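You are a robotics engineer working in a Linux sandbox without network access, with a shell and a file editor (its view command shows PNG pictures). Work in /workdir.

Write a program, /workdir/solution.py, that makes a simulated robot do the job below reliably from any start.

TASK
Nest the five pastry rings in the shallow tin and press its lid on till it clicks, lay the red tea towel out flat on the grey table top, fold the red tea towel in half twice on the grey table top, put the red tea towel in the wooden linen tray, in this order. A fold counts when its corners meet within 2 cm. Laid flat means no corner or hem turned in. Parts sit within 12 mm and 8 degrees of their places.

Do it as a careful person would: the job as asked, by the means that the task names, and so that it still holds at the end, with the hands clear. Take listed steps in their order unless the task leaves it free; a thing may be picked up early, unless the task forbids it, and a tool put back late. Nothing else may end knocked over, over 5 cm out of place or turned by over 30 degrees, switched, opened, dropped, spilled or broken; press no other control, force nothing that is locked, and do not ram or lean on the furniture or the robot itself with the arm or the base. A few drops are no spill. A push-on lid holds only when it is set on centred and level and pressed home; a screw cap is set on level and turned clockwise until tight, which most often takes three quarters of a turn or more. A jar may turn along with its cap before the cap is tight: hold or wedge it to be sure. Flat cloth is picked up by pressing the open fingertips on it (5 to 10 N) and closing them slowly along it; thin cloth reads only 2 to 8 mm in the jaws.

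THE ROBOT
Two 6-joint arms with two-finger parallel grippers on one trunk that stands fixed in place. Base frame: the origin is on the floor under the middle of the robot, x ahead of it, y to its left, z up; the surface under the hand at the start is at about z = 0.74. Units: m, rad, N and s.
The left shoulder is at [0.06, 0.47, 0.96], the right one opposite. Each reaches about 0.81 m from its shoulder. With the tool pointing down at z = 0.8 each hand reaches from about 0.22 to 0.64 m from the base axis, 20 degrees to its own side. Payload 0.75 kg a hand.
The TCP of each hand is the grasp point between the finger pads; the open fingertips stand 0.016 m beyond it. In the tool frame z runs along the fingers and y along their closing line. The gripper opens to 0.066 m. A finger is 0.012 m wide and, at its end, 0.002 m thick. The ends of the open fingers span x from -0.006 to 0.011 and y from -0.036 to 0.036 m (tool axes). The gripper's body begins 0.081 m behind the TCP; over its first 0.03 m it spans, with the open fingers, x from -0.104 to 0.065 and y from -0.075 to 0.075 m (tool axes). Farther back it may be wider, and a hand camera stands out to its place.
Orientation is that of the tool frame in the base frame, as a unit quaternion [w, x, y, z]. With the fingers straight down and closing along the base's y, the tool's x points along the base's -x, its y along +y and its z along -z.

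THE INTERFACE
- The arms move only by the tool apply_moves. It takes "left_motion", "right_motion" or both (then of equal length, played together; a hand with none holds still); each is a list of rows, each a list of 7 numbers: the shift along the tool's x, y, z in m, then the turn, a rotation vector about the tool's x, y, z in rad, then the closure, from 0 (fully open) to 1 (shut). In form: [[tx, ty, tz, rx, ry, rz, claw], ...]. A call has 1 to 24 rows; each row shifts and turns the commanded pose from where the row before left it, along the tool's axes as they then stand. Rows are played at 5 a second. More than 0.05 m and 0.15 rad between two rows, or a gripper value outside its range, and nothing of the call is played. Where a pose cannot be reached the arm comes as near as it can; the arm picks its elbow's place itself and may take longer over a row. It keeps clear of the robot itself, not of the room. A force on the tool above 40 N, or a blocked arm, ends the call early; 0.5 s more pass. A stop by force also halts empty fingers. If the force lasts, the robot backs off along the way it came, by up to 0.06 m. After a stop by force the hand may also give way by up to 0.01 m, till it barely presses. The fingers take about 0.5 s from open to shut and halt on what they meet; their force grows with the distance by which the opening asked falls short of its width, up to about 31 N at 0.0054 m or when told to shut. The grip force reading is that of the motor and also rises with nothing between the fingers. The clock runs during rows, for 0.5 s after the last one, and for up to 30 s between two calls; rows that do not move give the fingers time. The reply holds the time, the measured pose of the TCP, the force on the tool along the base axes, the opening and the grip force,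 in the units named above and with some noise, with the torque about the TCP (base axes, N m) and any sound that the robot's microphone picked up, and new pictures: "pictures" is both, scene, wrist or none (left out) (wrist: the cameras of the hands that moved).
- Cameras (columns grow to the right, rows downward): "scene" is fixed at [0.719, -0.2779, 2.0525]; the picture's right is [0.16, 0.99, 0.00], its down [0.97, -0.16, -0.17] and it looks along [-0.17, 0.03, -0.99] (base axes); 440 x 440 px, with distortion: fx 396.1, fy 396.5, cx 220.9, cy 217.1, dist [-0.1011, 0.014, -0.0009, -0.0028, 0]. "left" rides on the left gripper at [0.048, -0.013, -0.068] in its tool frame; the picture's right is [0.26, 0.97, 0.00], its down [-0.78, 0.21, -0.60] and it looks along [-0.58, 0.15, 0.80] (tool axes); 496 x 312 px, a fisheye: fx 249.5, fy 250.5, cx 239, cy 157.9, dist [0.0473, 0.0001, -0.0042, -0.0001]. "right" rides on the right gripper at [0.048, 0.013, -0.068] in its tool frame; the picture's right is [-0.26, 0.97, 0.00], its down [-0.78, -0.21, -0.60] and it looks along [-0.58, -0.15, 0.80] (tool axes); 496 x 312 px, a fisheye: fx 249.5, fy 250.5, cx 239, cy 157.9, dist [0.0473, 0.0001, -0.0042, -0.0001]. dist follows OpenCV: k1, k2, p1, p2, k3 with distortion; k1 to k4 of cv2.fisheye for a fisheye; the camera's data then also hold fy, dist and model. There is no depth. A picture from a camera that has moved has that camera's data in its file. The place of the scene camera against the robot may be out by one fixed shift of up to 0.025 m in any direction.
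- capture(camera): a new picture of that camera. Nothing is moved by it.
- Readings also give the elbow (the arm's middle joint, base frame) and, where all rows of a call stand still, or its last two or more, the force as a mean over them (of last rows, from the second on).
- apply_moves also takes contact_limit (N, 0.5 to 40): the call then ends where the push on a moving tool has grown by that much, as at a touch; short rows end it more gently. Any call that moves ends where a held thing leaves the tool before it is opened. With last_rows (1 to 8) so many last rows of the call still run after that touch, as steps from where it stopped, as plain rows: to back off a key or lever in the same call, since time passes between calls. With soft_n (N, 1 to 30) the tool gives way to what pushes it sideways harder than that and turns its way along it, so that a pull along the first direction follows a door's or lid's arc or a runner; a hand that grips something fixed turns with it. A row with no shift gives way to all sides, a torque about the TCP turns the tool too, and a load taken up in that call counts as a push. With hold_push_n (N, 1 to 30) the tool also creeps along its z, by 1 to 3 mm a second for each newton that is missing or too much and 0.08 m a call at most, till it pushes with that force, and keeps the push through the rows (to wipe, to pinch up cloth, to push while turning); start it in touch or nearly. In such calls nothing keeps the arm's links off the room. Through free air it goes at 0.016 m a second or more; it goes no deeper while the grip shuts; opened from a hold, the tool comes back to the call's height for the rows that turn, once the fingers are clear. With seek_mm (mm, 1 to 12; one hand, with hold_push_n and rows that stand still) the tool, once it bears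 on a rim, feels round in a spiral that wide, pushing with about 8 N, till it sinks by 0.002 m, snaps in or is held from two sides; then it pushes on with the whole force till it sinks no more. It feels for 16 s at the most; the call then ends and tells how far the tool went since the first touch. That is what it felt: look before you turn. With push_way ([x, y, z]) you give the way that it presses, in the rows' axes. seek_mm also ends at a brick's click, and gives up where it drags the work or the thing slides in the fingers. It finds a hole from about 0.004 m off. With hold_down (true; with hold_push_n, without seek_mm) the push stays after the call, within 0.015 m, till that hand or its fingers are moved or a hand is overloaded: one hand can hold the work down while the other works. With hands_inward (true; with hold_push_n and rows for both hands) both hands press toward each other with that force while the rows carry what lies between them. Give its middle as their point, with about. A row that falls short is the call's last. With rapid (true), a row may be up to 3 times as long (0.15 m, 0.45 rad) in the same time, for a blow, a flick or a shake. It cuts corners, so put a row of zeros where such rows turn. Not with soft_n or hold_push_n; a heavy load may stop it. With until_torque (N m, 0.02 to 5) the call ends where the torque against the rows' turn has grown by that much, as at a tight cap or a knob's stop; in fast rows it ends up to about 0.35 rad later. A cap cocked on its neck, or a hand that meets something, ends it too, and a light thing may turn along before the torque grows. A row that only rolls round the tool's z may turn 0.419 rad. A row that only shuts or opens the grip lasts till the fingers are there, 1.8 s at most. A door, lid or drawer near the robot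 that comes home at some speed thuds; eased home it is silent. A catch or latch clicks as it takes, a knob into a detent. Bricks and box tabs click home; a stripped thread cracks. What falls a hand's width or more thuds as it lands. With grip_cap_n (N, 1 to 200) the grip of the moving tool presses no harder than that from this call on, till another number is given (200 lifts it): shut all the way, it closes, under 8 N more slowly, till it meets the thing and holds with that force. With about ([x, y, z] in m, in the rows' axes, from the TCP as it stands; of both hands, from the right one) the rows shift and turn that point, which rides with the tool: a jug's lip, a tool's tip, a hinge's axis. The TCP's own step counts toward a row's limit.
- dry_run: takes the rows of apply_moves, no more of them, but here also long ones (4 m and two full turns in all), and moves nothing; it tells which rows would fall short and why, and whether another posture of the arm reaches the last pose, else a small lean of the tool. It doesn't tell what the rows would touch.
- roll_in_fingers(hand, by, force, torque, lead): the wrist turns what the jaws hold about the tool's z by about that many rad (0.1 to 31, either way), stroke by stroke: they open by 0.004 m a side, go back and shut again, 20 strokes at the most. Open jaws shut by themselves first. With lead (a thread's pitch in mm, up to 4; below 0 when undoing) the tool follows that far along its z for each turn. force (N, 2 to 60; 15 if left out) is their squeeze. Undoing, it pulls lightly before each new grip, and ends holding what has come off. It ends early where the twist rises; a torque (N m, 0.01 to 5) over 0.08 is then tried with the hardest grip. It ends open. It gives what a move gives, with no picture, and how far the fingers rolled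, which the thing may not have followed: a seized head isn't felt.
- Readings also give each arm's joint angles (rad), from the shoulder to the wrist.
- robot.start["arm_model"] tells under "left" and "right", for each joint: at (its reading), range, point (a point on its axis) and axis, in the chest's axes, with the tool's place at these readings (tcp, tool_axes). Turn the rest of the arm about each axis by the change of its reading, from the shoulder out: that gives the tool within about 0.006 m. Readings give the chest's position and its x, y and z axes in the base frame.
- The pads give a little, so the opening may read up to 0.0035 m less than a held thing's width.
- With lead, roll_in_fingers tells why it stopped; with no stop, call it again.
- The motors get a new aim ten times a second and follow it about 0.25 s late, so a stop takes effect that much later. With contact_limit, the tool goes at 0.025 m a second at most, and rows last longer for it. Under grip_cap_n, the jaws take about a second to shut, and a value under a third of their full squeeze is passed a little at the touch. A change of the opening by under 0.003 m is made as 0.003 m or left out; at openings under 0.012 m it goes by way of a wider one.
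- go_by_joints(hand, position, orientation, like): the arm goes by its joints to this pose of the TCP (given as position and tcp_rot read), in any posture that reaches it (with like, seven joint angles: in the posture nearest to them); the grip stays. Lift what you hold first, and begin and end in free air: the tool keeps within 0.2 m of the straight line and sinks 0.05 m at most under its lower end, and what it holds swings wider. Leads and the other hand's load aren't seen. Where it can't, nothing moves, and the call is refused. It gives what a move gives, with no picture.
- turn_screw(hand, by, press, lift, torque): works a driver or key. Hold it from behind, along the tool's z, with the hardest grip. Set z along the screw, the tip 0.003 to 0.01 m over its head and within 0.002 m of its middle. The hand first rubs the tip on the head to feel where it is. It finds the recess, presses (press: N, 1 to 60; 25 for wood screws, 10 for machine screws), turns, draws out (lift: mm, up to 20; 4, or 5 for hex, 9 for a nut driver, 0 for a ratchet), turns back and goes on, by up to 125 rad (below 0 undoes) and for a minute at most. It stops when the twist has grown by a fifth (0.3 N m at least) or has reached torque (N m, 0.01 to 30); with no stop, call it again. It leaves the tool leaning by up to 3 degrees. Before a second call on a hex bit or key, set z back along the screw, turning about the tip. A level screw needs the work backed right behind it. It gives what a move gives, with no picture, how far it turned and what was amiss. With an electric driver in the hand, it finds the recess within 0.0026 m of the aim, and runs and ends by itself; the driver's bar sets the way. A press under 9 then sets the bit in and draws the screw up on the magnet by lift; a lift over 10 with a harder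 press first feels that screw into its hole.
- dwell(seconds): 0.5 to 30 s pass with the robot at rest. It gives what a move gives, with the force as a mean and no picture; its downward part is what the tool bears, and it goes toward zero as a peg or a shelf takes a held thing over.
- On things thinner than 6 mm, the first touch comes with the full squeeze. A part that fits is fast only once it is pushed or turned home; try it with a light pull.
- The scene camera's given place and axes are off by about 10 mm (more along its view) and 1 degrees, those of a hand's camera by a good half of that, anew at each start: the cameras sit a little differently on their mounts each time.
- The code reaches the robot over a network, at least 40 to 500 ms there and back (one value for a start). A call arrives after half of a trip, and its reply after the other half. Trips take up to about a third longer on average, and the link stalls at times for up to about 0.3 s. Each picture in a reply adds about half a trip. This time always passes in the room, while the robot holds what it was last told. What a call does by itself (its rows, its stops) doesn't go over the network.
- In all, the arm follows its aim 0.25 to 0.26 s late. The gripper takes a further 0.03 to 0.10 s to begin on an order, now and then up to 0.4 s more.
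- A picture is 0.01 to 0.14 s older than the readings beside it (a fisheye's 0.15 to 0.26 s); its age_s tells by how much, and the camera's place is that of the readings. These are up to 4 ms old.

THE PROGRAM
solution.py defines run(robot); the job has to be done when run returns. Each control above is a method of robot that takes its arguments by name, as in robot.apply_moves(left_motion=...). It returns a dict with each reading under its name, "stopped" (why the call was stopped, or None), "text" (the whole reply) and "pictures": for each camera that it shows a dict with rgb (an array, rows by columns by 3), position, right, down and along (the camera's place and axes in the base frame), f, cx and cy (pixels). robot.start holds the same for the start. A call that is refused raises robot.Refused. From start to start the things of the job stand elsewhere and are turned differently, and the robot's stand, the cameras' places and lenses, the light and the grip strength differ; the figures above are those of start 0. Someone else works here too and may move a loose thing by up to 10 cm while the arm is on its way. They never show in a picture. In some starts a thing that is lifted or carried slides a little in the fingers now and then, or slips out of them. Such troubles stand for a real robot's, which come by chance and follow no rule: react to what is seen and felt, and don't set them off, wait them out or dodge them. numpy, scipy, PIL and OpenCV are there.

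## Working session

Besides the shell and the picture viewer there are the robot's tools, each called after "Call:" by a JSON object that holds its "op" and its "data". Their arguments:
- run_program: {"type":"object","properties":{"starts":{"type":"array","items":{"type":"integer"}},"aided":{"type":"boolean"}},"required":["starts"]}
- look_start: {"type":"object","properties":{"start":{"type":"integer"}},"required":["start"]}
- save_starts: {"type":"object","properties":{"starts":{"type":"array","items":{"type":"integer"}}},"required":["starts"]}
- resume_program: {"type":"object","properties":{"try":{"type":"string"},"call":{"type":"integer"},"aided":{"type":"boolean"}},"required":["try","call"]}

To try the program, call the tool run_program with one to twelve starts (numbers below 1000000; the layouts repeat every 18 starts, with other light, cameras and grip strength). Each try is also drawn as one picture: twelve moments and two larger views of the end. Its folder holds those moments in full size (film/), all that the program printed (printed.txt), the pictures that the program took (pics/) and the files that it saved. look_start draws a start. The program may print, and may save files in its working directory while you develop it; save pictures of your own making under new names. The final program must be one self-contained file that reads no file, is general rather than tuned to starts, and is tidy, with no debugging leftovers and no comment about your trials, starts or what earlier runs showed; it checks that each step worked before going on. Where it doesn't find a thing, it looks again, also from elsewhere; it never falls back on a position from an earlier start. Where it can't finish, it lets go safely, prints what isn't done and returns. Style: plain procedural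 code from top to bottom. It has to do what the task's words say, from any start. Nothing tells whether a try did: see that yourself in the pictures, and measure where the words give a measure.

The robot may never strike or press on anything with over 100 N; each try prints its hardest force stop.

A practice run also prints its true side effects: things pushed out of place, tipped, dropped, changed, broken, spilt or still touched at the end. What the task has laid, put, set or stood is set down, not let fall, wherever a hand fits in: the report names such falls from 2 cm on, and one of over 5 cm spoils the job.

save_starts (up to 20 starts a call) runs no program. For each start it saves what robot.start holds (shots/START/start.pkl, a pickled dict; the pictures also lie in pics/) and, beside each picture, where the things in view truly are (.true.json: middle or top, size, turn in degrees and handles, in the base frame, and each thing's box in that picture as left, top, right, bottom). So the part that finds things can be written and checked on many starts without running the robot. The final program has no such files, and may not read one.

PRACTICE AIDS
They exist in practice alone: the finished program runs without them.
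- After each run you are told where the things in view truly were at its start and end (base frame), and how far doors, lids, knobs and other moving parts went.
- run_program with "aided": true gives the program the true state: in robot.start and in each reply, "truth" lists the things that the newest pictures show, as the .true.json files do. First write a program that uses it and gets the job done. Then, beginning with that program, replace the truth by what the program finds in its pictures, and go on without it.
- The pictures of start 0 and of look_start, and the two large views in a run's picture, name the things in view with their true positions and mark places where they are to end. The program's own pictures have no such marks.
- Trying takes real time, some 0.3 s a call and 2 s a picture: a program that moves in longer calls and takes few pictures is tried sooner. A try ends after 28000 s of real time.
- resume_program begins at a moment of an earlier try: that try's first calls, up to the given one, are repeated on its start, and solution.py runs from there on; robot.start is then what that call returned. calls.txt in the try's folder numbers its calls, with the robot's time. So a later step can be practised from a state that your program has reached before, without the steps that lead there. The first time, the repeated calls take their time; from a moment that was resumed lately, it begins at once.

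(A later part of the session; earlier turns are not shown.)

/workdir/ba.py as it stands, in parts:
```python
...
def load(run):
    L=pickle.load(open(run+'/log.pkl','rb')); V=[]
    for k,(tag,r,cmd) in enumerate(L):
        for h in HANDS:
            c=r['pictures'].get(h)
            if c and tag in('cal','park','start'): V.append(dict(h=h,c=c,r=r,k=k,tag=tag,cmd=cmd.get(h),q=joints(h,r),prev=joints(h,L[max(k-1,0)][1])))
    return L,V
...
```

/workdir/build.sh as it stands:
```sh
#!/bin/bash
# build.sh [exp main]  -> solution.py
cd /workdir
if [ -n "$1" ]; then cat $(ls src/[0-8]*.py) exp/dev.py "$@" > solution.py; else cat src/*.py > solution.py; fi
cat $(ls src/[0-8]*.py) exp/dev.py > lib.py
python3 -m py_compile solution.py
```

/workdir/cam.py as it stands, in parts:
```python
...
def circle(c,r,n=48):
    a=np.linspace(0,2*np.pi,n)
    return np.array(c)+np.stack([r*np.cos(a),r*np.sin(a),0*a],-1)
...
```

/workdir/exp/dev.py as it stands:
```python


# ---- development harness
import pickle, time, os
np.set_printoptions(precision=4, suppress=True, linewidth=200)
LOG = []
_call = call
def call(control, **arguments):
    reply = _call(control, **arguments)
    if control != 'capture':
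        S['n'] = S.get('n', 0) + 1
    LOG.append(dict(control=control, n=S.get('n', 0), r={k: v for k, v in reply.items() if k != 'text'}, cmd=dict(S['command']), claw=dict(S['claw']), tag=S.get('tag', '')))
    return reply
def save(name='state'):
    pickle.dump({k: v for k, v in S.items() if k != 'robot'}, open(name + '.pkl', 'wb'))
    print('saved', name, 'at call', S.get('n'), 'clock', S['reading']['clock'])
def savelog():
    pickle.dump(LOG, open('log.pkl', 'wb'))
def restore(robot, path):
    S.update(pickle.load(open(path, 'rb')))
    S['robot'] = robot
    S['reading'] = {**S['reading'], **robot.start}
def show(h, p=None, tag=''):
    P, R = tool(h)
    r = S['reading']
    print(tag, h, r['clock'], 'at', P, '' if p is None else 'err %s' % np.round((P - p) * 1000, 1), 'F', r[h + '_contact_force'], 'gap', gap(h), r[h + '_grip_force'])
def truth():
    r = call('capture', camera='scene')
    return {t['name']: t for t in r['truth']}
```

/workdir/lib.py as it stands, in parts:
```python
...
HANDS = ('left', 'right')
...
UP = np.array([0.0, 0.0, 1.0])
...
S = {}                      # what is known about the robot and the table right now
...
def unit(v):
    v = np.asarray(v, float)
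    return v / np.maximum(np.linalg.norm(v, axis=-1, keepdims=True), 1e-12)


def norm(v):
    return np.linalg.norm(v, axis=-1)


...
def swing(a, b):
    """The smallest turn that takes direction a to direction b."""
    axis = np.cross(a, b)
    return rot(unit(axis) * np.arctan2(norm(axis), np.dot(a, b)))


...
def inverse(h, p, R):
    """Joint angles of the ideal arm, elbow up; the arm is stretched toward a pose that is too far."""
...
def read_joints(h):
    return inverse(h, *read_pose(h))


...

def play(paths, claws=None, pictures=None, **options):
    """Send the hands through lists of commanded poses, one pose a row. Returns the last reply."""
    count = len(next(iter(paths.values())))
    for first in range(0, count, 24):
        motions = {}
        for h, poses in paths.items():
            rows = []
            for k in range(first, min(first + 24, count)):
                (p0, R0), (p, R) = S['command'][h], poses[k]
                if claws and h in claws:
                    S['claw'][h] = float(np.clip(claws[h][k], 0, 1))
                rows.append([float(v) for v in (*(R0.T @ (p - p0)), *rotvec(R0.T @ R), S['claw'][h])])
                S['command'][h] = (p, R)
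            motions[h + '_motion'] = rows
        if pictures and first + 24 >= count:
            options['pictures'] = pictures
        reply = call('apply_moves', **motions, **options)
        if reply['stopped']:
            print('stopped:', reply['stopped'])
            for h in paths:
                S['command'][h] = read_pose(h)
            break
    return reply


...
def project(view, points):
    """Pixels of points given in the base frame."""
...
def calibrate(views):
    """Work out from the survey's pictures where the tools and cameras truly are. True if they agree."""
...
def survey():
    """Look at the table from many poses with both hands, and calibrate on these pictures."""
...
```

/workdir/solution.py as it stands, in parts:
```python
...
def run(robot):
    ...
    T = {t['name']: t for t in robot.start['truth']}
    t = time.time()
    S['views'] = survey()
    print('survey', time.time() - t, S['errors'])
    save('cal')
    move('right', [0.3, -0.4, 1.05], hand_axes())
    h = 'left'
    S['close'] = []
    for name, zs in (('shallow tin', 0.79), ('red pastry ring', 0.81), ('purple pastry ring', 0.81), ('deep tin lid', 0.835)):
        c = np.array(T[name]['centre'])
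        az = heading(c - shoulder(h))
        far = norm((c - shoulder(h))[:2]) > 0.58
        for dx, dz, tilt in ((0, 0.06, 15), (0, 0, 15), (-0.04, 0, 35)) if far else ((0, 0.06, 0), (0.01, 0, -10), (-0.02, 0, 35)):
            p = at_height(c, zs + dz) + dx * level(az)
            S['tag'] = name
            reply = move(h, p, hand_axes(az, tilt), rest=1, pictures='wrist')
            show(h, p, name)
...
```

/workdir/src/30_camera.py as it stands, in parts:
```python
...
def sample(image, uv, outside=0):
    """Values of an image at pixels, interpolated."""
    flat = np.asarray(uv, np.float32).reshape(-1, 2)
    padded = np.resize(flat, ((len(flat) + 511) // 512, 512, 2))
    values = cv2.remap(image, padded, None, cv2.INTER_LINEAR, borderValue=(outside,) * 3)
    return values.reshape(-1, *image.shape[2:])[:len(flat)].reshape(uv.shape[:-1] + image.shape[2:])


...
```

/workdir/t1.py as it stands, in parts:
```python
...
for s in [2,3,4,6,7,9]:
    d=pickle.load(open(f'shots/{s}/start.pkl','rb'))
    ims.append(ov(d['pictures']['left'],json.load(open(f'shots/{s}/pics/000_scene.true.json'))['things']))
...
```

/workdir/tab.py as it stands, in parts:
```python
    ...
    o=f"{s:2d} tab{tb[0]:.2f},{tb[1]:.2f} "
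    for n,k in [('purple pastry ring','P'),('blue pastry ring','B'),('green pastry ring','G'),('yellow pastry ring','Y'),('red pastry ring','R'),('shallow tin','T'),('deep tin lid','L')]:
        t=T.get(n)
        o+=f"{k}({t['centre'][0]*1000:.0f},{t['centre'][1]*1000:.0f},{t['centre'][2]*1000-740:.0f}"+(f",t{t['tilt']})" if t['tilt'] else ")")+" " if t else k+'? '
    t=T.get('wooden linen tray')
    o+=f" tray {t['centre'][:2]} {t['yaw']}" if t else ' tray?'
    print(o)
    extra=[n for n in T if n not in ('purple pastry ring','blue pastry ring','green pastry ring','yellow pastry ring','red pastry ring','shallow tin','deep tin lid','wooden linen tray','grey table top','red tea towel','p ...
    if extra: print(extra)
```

```bash
cd /workdir; grep -h -i -E "stopped|survey" runs/007_start*/printed.txt | cut -c1-200; cat > t8.py <<'E'
from lib import *
import sys
for s in (2,7,12):
    L=pickle.load(open(f'runs/007_start{s}/log.pkl','rb'))
    print('start',s, set(k for e in L for k in e['r']) - set(L[0]['r']))
    for e in L[:30]:
        S['reading']=e['r']
        if e['control']=='capture': continue
        o=''
        for h in HANDS:
            o+=str(((inverse(h,*e['cmd'][h])-read_joints(h))*1000).round().astype(int)).ljust(34)
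        print(e['n'],e['r']['clock'],o,read_joints('left').round(2)[[1,2,4]])
E
python3 t8.py
```

```text
survey 47.955461263656616 {'left': array([-0.0043,  0.0053, -0.0036, -0.0128,  0.0296,  0.0199,  0.0002,  0.0075,  0.0122,  0.    ,  0.0023, -0.0032,  0.0001, -0.001 , -0.0004, -0.0001,  0.0018,  0.  
survey 49.72019863128662 {'left': array([-0.0266,  0.0002,  0.0018,  0.0688, -0.0252,  0.0374, -0.0012,  0.0021,  0.0004,  0.0012, -0.008 , -0.0044,  0.    ,  0.0027,  0.0015, -0.0046,  0.001 ,  0.000
survey 50.62241291999817 {'left': array([-0.0222, -0.0087, -0.0046,  0.0213,  0.0444,  0.0406,  0.0031,  0.0088, -0.005 , -0.0062, -0.0057, -0.0058,  0.0002,  0.0013, -0.0002, -0.0004,  0.0005,  0.000
start 2 {'left hand out of reach, approached as far as the arm can'}
1 3.0 [ 18   0  -2 -14 -15  17]         [ 15   3 -15 -10  -7  14]          [-0.5   2.11  1.41]
2 7.4 [10 11 -2 -7  4  7]               [ -4   8  -2   8  -1 -11]          [-0.6   2.22  0.99]
3 10.3 [  8  13 -11  -3   0   8]         [ -8   8 -14  -2  -3  -4]          [-0.06  2.12  0.83]
4 13.4 [ -2  13 -14  -6   1   4]         [  5   7 -11  -2   2  -3]          [0.13 1.8  1.  ]
5 16.8 [ 7  5 -2 -9  1 -5]               [ 6  3  7 -1 -1 -4]                [0.72 0.8  1.92]
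6 20.7 [ -3 -21   7  -7  -4   8]         [ -4 -15   4   7  -1   8]          [0.56 0.78 1.54]
7 25.1 [ -3 -19   6  -4  -8   6]         [ 6 12 -2  8  3 -2]                [0.35 1.24 1.33]
8 30.2 [ 13  -5   2 -17  -7  21]         [-5 -2  0  7 -1  5]                [-0.09  2.01  0.73]
9 34.4 [ 6  7 -3 -2  1  2]               [ -8   9   1 -10   0  -3]          [0.39 1.58 1.56]
10 37.8 [ -3   0 -13  -4   5   1]         [11  5 -7 -8 -1  8]                [0.19 1.52 1.71]
11 40.5 [ -5   7 -10 -15   1   0]         [ 7 -1  7  3 -9  0]                [0.55 1.08 1.94]
12 49.6 [ -4   4  -3 -13  -1   1]         [  7  -1   4 -11  -2   5]          [0.55 1.07 1.94]
13 52.8 [ 5 -5  7 -4 -4 -4]               [ 7 -1  4 -7 -3  7]                [0.32 1.92 0.95]
14 54.5 [ -7  12 -13   0   7  -2]         [ 7 -1  3 -7 -3  7]                [0.54 1.76 1.04]
15 56.4 [   0  -35  288 3155  -74 3122]   [ 8  0  2 -7 -2  7]                [0.33 2.21 0.34]
16 57.9 [   2 -174  370 -567 -560  568]   [ 8  0  2 -7 -2  8]                [0.22 2.11 0.59]
17 60.1 [ -18 -534  814   41 -592   23]   [ 8  0  2 -7 -2  8]                [1.22 0.37 1.89]
18 61.0 [ -19 -303  549   53 -406   25]   [ 9  0  1 -7 -2  8]                [1.21 0.38 1.88]
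19 63.9 [ -15  -68  161   30 -282    4]   [ 9  1  1 -7 -2  8]                [0.52 1.81 0.4 ]
20 65.4 [ -17 -113  197   58 -288  -25]   [ 9  0  1 -7 -2  9]                [0.43 1.74 0.57]
21 68.0 [ -47 -158  292   74 -300  -26]   [ 9  1  1 -7 -2  9]                [0.72 1.12 1.51]
22 69.7 [ -37 -131  252   79 -280  -29]   [ 9  1  1 -7 -2  9]                [0.93 0.96 1.62]
23 72.6 [ -35  -24  155  -29 -318   62]   [ 9  1  0 -7 -2  9]                [0.4  1.96 0.36]
24 74.1 [ -43  -76  192  123 -309  -94]   [ 9  1  0 -7 -2  9]                [0.3  1.89 0.54]
25 75.9 [ -48 -141  219   88 -201    3]   [10  1  0 -7 -2  9]                [1.13 0.34 1.57]
26 77.6 [ -41  -71   64   84 -122   -9]   [10  1  0 -7 -2  9]                [1.04 0.66 1.3 ]
27 79.7 [ -39  -32   16  150 -114  -95]   [10  1  0 -7 -2  9]                [0.66 1.5  0.51]
28 81.1 [ -40  -51   34  128 -124  -70]   [10  2  0 -7 -2  9]                [0.58 1.42 0.68]
29 83.8 [ -63   23   55   91 -178  -85]   [10  2  0 -7 -2  9]                [0.03 2.22 1.02]
30 84.9 [ -61   32   39   90 -171  -84]   [10  2  0 -7 -2  9]                [0.03 2.22 1.03]
start 7 set()
1 3.2 [11  6 -7 -9 -1  7]               [ 14  -1 -18 -12  -4   8]          [-0.51  2.12  1.4 ]
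2 8.0 [ -4  17  -7   9   3 -13]         [3 4 2 0 3 1]                      [-0.61  2.22  0.99]
3 11.5 [  1   6  -9  12  -8 -10]         [  0   6 -15 -20  -5  25]          [-0.05  2.12  0.84]
4 15.1 [ -6  12 -13   7   5  -6]         [  7   7 -13  -8   5  -4]          [0.14 1.8  1.  ]
5 19.0 [ 4  2  2  0 -2 -4]               [ 4  1 15 -8 -5 -3]                [0.73 0.8  1.92]
6 23.4 [ -4 -22  10   2  -6   0]         [ -3 -19  11   3  -4   9]          [0.56 0.77 1.54]
7 28.3 [ -4 -13  -1  -1   1   8]         [ 7  8  6  1 -1  5]                [0.34 1.24 1.33]
8 34.0 [ 3 -7  4  5 -4  2]               [-1 -3  1 -3 -2 11]                [-0.08  2.01  0.73]
9 38.7 [ 3  8 -9  3  4 -6]               [  2   3   3 -14  -7  12]          [0.39 1.58 1.56]
10 42.6 [ -5   0 -11   2   6  -5]         [ 10   5 -12 -10   3  10]          [0.19 1.52 1.71]
11 45.8 [-4  6 -7 -3  2 -4]               [  7   5 -10  -1   2   4]          [0.55 1.07 1.94]
12 55.1 [-3  3 -2 -2  0 -4]               [  3  -9   5 -12   2   2]          [0.55 1.07 1.94]
13 58.2 [  3   3  14   3 -12  -7]         [  5  -9   3 -12   1   3]          [0.67 1.3  1.15]
14 60.3 [ -4   8 -10   3   6   1]         [  4  -9   3 -12   1   3]          [0.92 1.04 1.33]
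15 63.6 [  0 -16  11 -16  12  19]         [  4  -8   2 -12   2   3]          [0.5  2.01 0.01]
16 65.5 [ -6 -14 -10  48  -1 -46]         [  5  -7   1 -12   2   3]          [0.35 2.   0.16]
17 68.5 [ -4   8 -10  -4   3   3]         [  5  -7   1 -12   2   4]          [0.72 1.13 1.27]
18 70.5 [ 3  5 -4  0 -2 -1]               [  5  -7   0 -12   2   4]          [1.   0.81 1.48]
19 73.8 [  1 -17   7 -25  -7  23]         [  6  -6   0 -12   3   5]          [0.49 1.92 0.08]
20 75.7 [ -4 -12 -16 -22   4  21]         [  6  -6   0 -12   3   5]          [0.36 1.9  0.25]
21 78.6 [ -4   8 -11  -8   2   6]         [  7  -6  -1 -12   2   5]          [0.46 1.59 1.07]
22 80.6 [  4  12 -16  -5   7   1]         [  7  -6  -1 -12   2   6]          [0.69 1.41 1.19]
23 83.7 [ -2 -10   7  58  -9 -64]         [  7  -6  -1 -12   2   6]          [0.33 2.24 0.03]
24 85.8 [ -8 -10  -8  14  -2 -23]         [  7  -5  -1 -12   2   6]          [0.16 2.2  0.14]
25 88.3 [  4   8 -13  -3   3  -1]         [  8  -5  -1 -12   2   7]          [0.81 0.91 1.14]
26 90.4 [ -5   5   9  -2 -10   4]         [  8  -5  -1 -12   2   7]          [0.87 1.   0.99]
27 92.8 [ -4 -20   8  12 -13 -15]         [  8  -5  -1 -12   2   6]          [0.57 1.66 0.27]
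28 94.7 [ -6 -16 -17  -4   5   3]         [  9  -5  -2 -12   3   8]          [0.46 1.62 0.42]
29 97.6 [ 0 -4  2 -2  7  2]               [  9  -5  -2 -12   3   8]          [0.05 2.29 0.77]
30 99.3 [ -7  -7 -10  -4   5  -3]         [  9  -5  -2 -12   3   8]          [0.04 2.26 0.8 ]
start 12 {'left hand out of reach, approached as far as the arm can'}
1 3.2 [ 12  -3  -1 -12  -7  14]         [ 14   5 -19 -10  -4   7]          [-0.5   2.11  1.41]
2 7.4 [11 13  1 -9  1  8]               [ 7 10 -4 -7  5  3]                [-0.6   2.22  0.99]
3 10.3 [ 6  7 -4 -2 -6  6]               [  2   7 -14 -25   1  16]          [-0.05  2.11  0.84]
4 13.3 [ -4  14 -17   4   4  -1]         [  7   2  -4 -10  -1  -1]          [0.13 1.8  1.  ]
5 16.6 [10 -2  8 -9 -5  1]               [  7   3  10 -10   0  -2]          [0.73 0.79 1.92]
6 20.4 [ -2 -21  11  -4  -7   4]         [ -4 -15   7   0  -2   5]          [0.56 0.77 1.54]
7 24.6 [  0 -20   8  -4  -7   5]         [ 5 11  3  0 -2  3]                [0.35 1.24 1.33]
8 29.7 [  3 -10   8   3  -4   0]         [-1 -4  0 -6 -1  9]                [-0.08  2.    0.72]
9 33.7 [ 6  7 -7 -2 -1 -3]               [ -1   8  -2 -13  -7   2]          [0.39 1.58 1.56]
10 37.0 [-4 -6 -5  2  1 -1]               [ 17   4 -11 -18   2  17]          [0.19 1.51 1.72]
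11 39.6 [-5  2  0 -6 -6 -6]               [ 7  1  2  0 -6  0]                [0.55 1.07 1.95]
12 48.3 [-5  0  6 -5 -8 -6]               [  7  -7   9 -13  -8   9]          [0.55 1.06 1.95]
13 51.1 [  3  -3  23   0 -12  -5]         [  9  -4   6 -15  -7  13]          [0.57 1.44 1.1 ]
14 52.7 [ -6  -3  14   2 -16   6]         [  9  -4   5 -15  -6  13]          [0.82 1.2  1.27]
15 55.3 [ -1 -13  12  35 -13 -35]         [  9  -3   4 -15  -6  13]          [0.43 2.12 0.02]
16 56.9 [  0  -7 -11 -11  -8  11]         [ 10  -3   3 -15  -6  13]          [0.26 2.1  0.14]
17 59.3 [  1  -4 -12   3   7  -4]         [ 10  -3   3 -15  -6  14]          [0.11 2.09 0.9 ]
18 61.1 [ -6  13 -12   1   0  -6]         [  8  -3   3 -13  -6  12]          [0.37 1.97 0.95]
19 63.4 [  0   1  71  10 140  -7]         [  9  -2   2 -13  -6  12]          [0.11 2.6  0.06]
20 65.0 [   2  -41   71  -10 -116   13]   [  9  -2   1 -13  -5  12]          [-0.13  2.54  0.17]
21 67.5 [-15 -60  84  13 -94 -17]         [  9  -2   1 -13  -5  13]          [0.13 2.08 0.98]
22 69.2 [-13 -41  72  13 -99 -18]         [  9  -1   1 -13  -5  13]          [0.37 1.98 1.  ]
23 71.8 [   -9    15   120 -2830   223  2835][  9  -1   1 -13  -5  13]          [0.05 2.63 0.02]
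24 73.4 [ -22  -70  128   83 -190  -96]   [ 10  -1   1 -13  -6  13]          [-0.17  2.57  0.25]
25 76.2 [ -27 -248  370   25 -252  -17]   [ 11   1  -1 -15  -3  14]          [0.97 0.66 1.35]
26 77.8 [ -27 -219  285   33 -208  -33]   [ 11   1  -1 -15  -3  14]          [0.97 0.85 1.14]
27 79.8 [ -27 -132  160   74 -169  -73]   [ 11   1  -1 -15  -3  15]          [0.63 1.58 0.41]
28 81.2 [ -27 -160  176   65 -168  -65]   [ 11   1  -1 -15  -3  15]          [0.55 1.52 0.58]
29 83.5 [ -20 -103  145   19 -157  -30]   [ 11   1  -1 -15  -3  15]          [0.14 2.15 0.95]
30 84.7 [ -29 -114  142   19 -165  -33]   [ 11   1  -1 -15  -4  15]          [0.13 2.13 0.97]
```

```bash
cd /workdir; cat > viz.py <<'E'
from lib import *
def big(view,sc=2):
    return cv2.resize(view['rgb'][:,:,::-1],None,fx=sc,fy=sc,interpolation=cv2.INTER_CUBIC)
def circ(c,r,axis=(0,0,1),n=64):
    a=np.linspace(0,2*np.pi,n); M=swing(UP,unit(axis)) if unit(axis)[2]>-0.99 else np.eye(3)
    return np.array(c)+np.stack([r*np.cos(a),r*np.sin(a),0*a],-1)@M.T
def line(im,uv,col,sc=2,closed=False):
    cv2.polylines(im,[np.round(((uv+0.5)*sc-0.5)*16).astype(np.int32)],closed,col,1,cv2.LINE_AA,4)
def dots(im,uv,col,sc=2,r=1):
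    for p in np.reshape(uv,(-1,2)): cv2.circle(im,tuple(np.round((p+0.5)*sc-0.5).astype(int).tolist()),r,col,-1)
def grid(ims,cols,out='v/a.png'):
    H=max(i.shape[0] for i in ims); W=max(i.shape[1] for i in ims); M=np.zeros((((len(ims)+cols-1)//cols)*H,cols*W,3),np.uint8)
    for k,i in enumerate(ims): M[k//cols*H:k//cols*H+i.shape[0],k%cols*W:k%cols*W+i.shape[1]]=i if i.ndim==3 else i[:,:,None]
    cv2.imwrite(out,M)
def crop(im,uv,half,sc=2):
    c=(np.array(uv)*sc).astype(int); p=cv2.copyMakeBorder(im,half,half,half,half,0); c=np.clip(c,0,[im.shape[1],im.shape[0]])
    return p[c[1]:c[1]+2*half,c[0]:c[0]+2*half]
def text(im,t):
    cv2.putText(im,str(t),(3,14),0,0.5,(0,255,255),1); return im
def loadS(path):
    S.clear(); S.update(pickle.load(open(path,'rb')))
E
cat > t9.py <<'E'
from viz import *
ims=[]
for s,ks in ((7,[0,1,2,3,4,7,10,11]),(12,[1,2]),(2,[1,10])):
    loadS(f'runs/007_start{s}/state.pkl')
    for k in ks:
        name,v=S['close'][k]; t=S['T'][name]; im=big(v,3)
        if 'lid' not in name:
            for z in t['foot_top_z']: dots(im,project(v,circ([*t['centre'][:2],z],t['size'][0]/2,n=40)),(0,255,0),3)
        ims.append(text(crop(im,project(v,np.array(t['centre'])),245,3),f'{s} {k}'))
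grid(ims,4)
E
python3 t9.py
```

```text
(no output)
```

View /workdir/v/a.png

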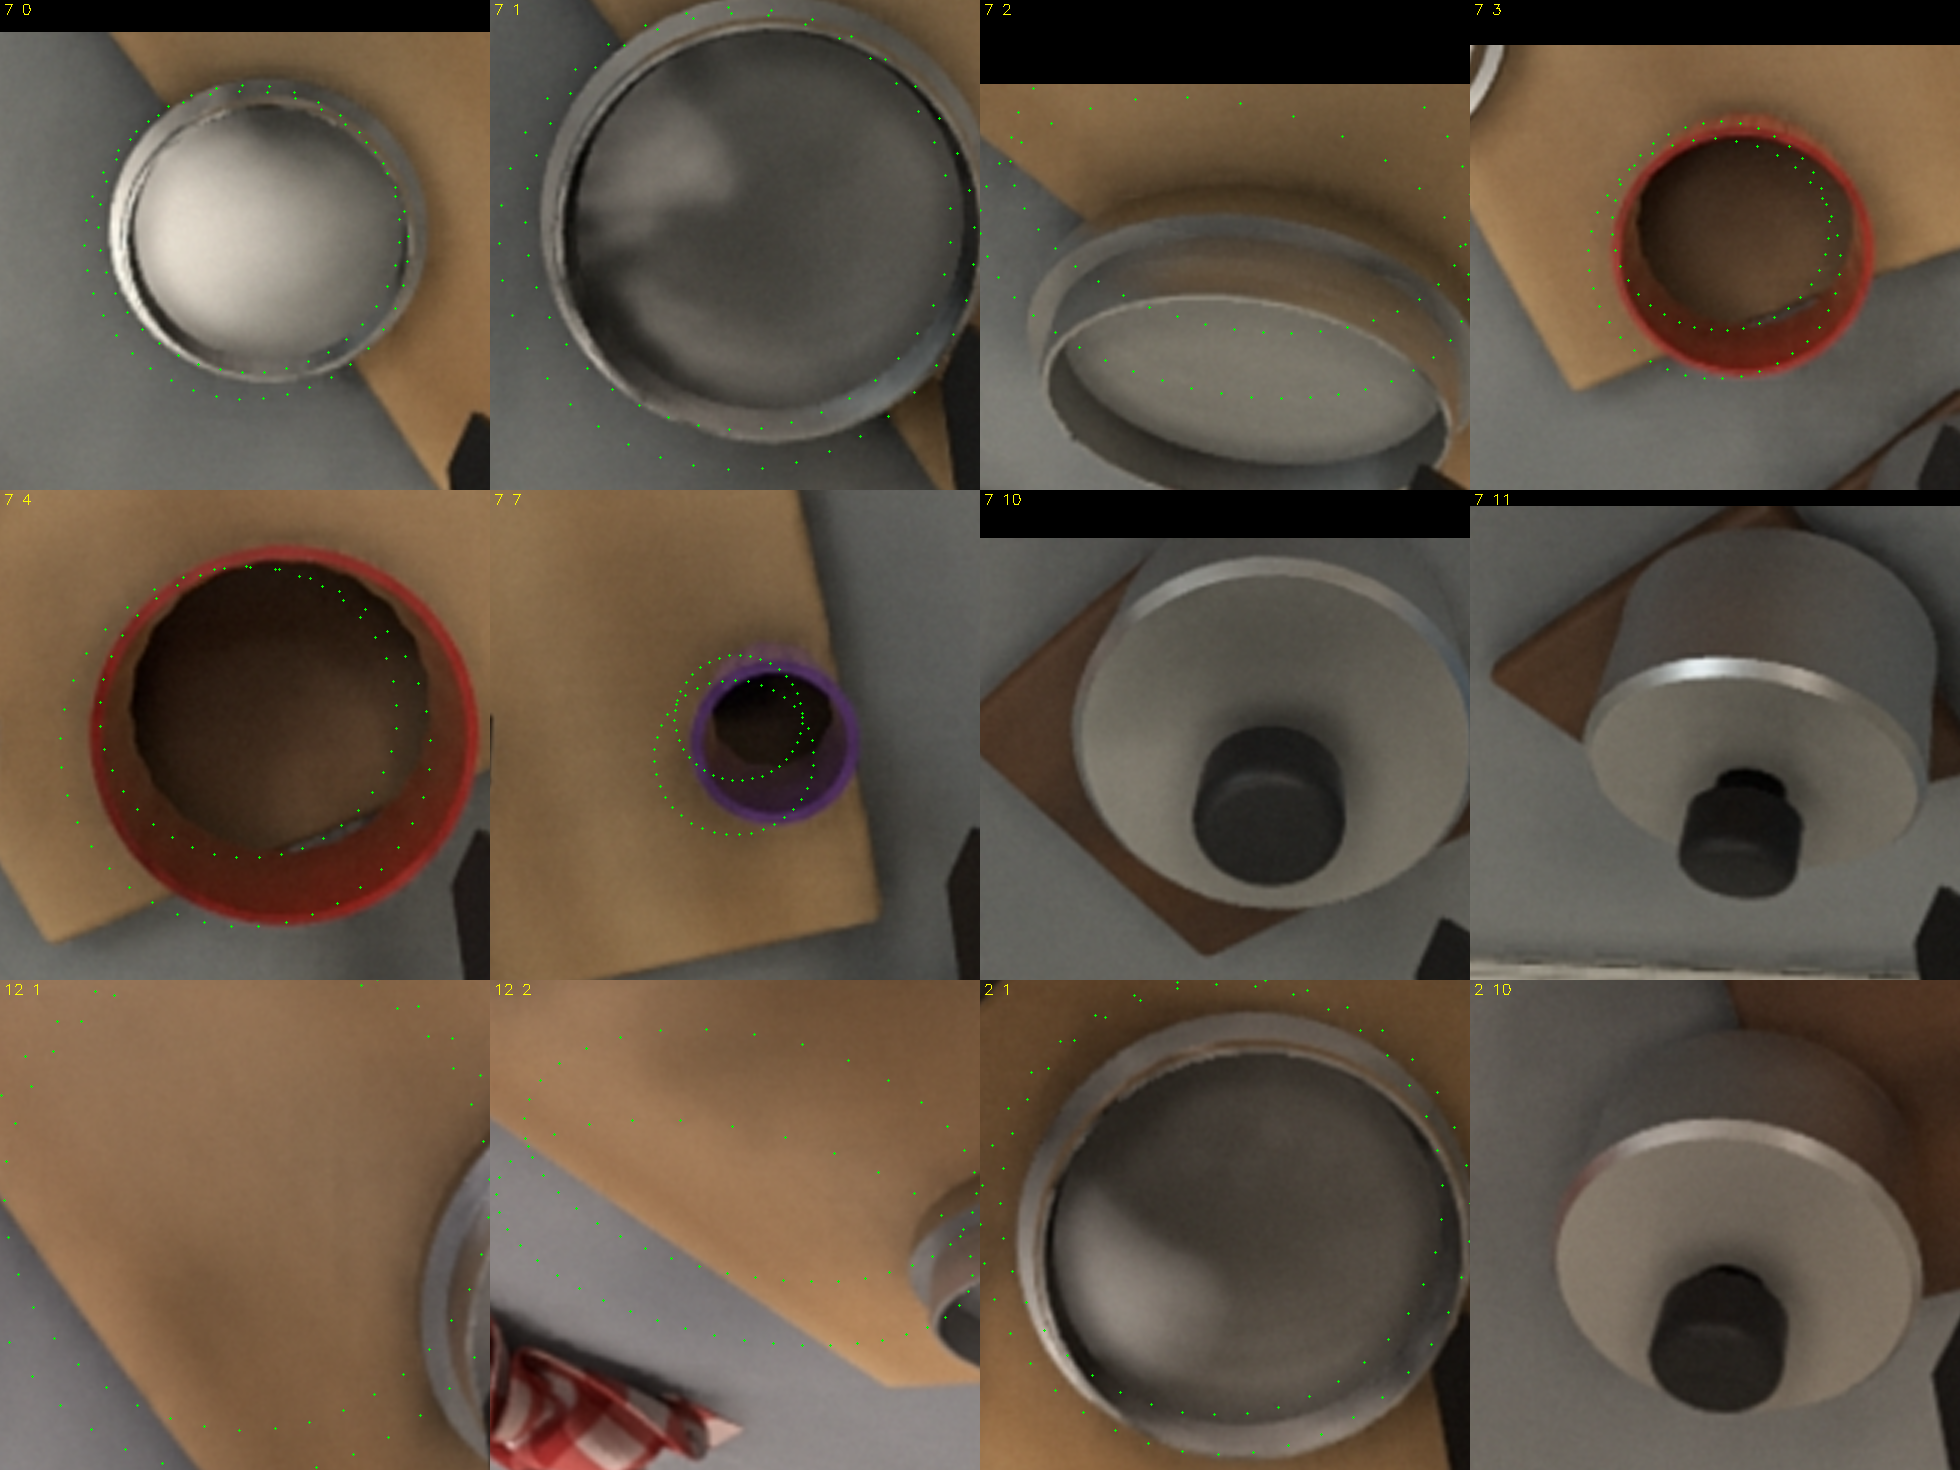

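```bash
cd /workdir; cat > t10.py <<'E'
from viz import *
# finger silhouettes, back-projected on the planes of the pads
ims=[]
for h in HANDS:
  for sg in (1,-1):
    im=np.zeros((600,480,3),np.uint8)
    for ch,s in enumerate((2,7,12)):
        loadS(f'runs/007_start{s}/state.pkl'); own=[v for v in S['views'] if v['hand']==h]
        g=np.percentile([v['rgb'].max(2) for v in own],70,axis=0).astype(np.float32); g=np.clip((g/np.percentile(g,85)-0.25)/0.3,0,1)
        v=own[0]; p,R=v['tool']
        X,Z=np.meshgrid((np.arange(480)-240)/1e4,(np.arange(600)-300)/1e4)
        P=np.stack([X,np.full_like(X,0.033*sg),Z],-1)@R.T+p
        im[:,:,ch]=sample(g,project(v,P))*255
    for k in range(-4,5): cv2.line(im,(240+50*k,0),(240+50*k,600),(0,128,0) if k else (0,255,0),1)
    for k in range(-6,6): cv2.line(im,(0,300+50*k),(480,300+50*k),(0,128,0) if k else (0,255,0),1)
    ims.append(text(im,f'{h} {sg}'))
grid(ims,4)
E
python3 t10.py
```

```text
(no output)
```

View /workdir/v/a.png

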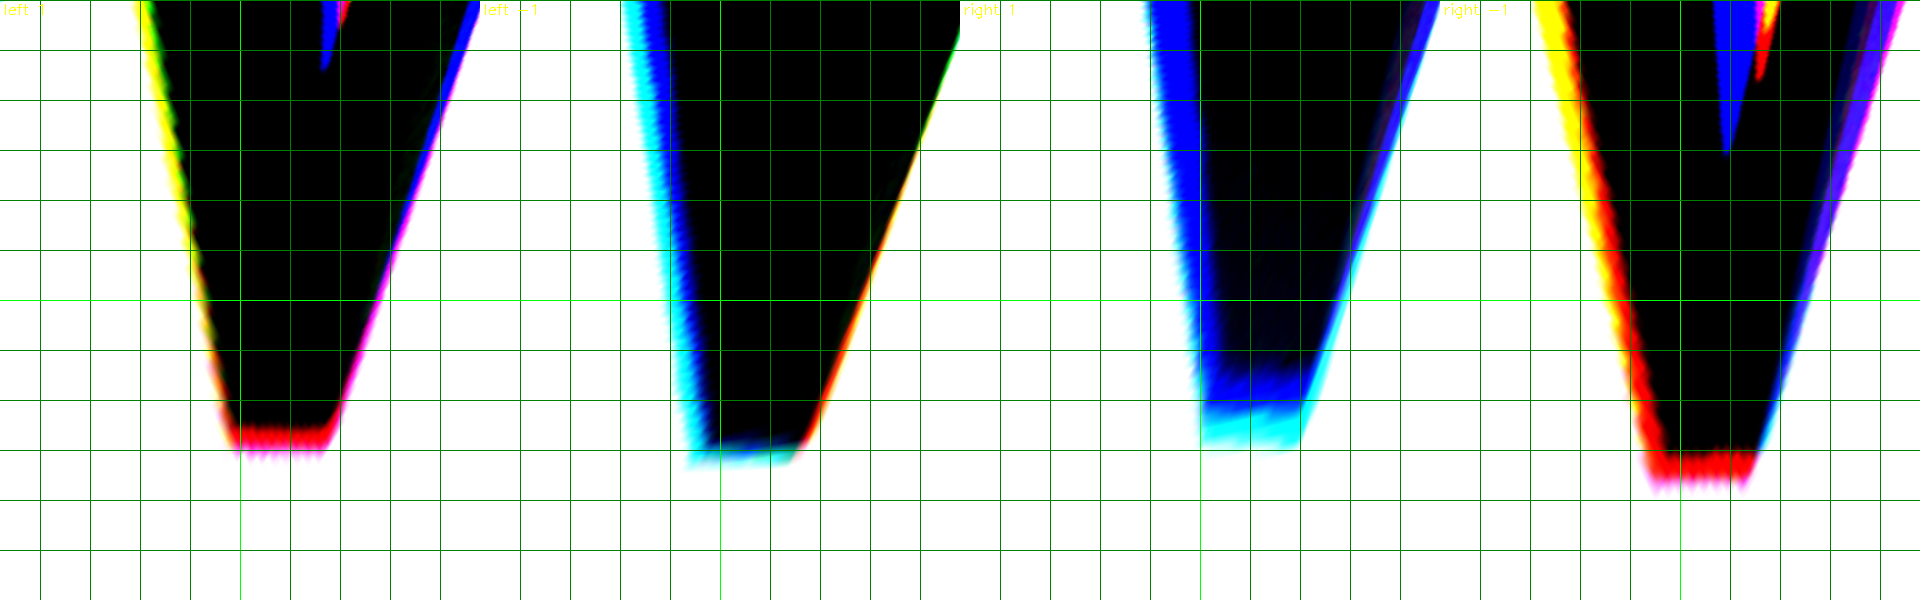

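```bash
cd /workdir
cat > t11.py <<'E'
from viz import *
import json
N=600
def put(im,px,col):
    c=np.log(px+6.0); u=c[:,0]-c[:,1]; v=c[:,2]-c[:,1]
    x=np.clip(((u+1.4)/3.2*N).astype(int),0,N-1); y=np.clip(((1.4-v)/3.2*N).astype(int),0,N-1); np.add.at(im,(y,x),np.array(col)*0.05)
im=np.zeros((N,N,3)); im2=np.zeros((N,N,3))
cols={'red pastry ring':(0,0,255),'yellow pastry ring':(0,255,255),'green pastry ring':(0,255,0),'blue pastry ring':(255,80,0),'purple pastry ring':(255,0,255),'red tea towel':(255,255,255),'pastry board':(0,128,255),'wooden linen tray':(0,160,0),'blue washing tub':(255,255,0),'wooden coaster':(0,0,200)}
for s in range(36):
    d=pickle.load(open(f'shots/{s}/start.pkl','rb'))
    for h in HANDS:
        rgb=cv2.blur(d['pictures'][h]['rgb'],(2,2)).astype(float); px=rgb.reshape(-1,3); c=np.log(px+1); 
        k=(px[:,1]>60)&(px[:,1]<190); uv=np.c_[c[k,0]-c[k,1],c[k,2]-c[k,1]]
        m=np.array([0.05,-0.05])
        for r in (0.2,0.12,0.08,0.05,0.05,0.04): m=np.median(uv[norm(uv-m)<r],0)
        g=np.median(px[k][norm(uv-m)<0.04,1])
        if s<14: print(s,h,m.round(2),g,end=' | ')
        rgb=rgb/np.exp([m[0],0,m[1]])*110/g
        for t in json.load(open(f'shots/{s}/pics/000_{h}.true.json'))['things']:
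            if t['name'] in cols and 'box' in t:
                l,tp,r,b=[max(0,int(v)) for v in t['box']]; p=rgb[tp:b,l:r].reshape(-1,3)
                if 'ring' in t['name']: put(im,p,cols[t['name']])
                elif len(p): put(im2,p[::7],cols[t['name']])
for I in (im,im2):
    for k in np.arange(-1.5,2,0.5):
        cv2.line(I,(int((k+1.4)/3.2*N),0),(int((k+1.4)/3.2*N),N),(60,60,60) if k else (120,120,120)); cv2.line(I,(0,int((1.4-k)/3.2*N)),(N,int((1.4-k)/3.2*N)),(60,60,60) if k else (120,120,120))
cv2.imwrite('v/a.png',np.clip(np.hstack([im*3,im2*2]),0,255).astype(np.uint8))
E
python3 t11.py
```

```text
0 left [ 0.12 -0.11] 114.0 | 0 right [ 0.08 -0.09] 132.0 | 1 left [ 0.11 -0.21] 122.0 | 1 right [ 0.02 -0.07] 113.0 | 2 left [ 0.07 -0.08] 113.0 | 2 right [ 0.07 -0.07] 122.0 | 3 left [ 0.03 -0.05] 120.0 | 3 right [ 0.09 -0.11] 126.0 | 4 left [ 0.08 -0.1 ] 115.0 | 4 right [ 0.02 -0.07] 160.0 | 5 left [ 0.08 -0.1 ] 105.0 | 5 right [ 0.13 -0.14] 95.0 | 6 left [ 0.04 -0.06] 131.0 | 6 right [ 0.04 -0.05] 139.0 | 7 left [ 0.01 -0.07] 103.0 | 7 right [ 0.07 -0.12] 116.0 | 8 left [ 0.09 -0.09] 111.0 | 8 right [ 0.02 -0.05] 124.0 | 9 left [ 0.06 -0.1 ] 114.0 | 9 right [ 0.11 -0.15] 133.0 | 10 left [ 0.06 -0.05] 111.0 | 10 right [ 0.02 -0.06] 123.0 | 11 left [ 0.06 -0.08] 106.0 | 11 right [ 0.04 -0.05] 100.0 | 12 left [ 0.04 -0.01] 121.0 | 12 right [ 0.08 -0.12] 114.0 | 13 left [ 0.03 -0.05] 96.0 | 13 right [ 0.01 -0.05] 119.0 | 
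```

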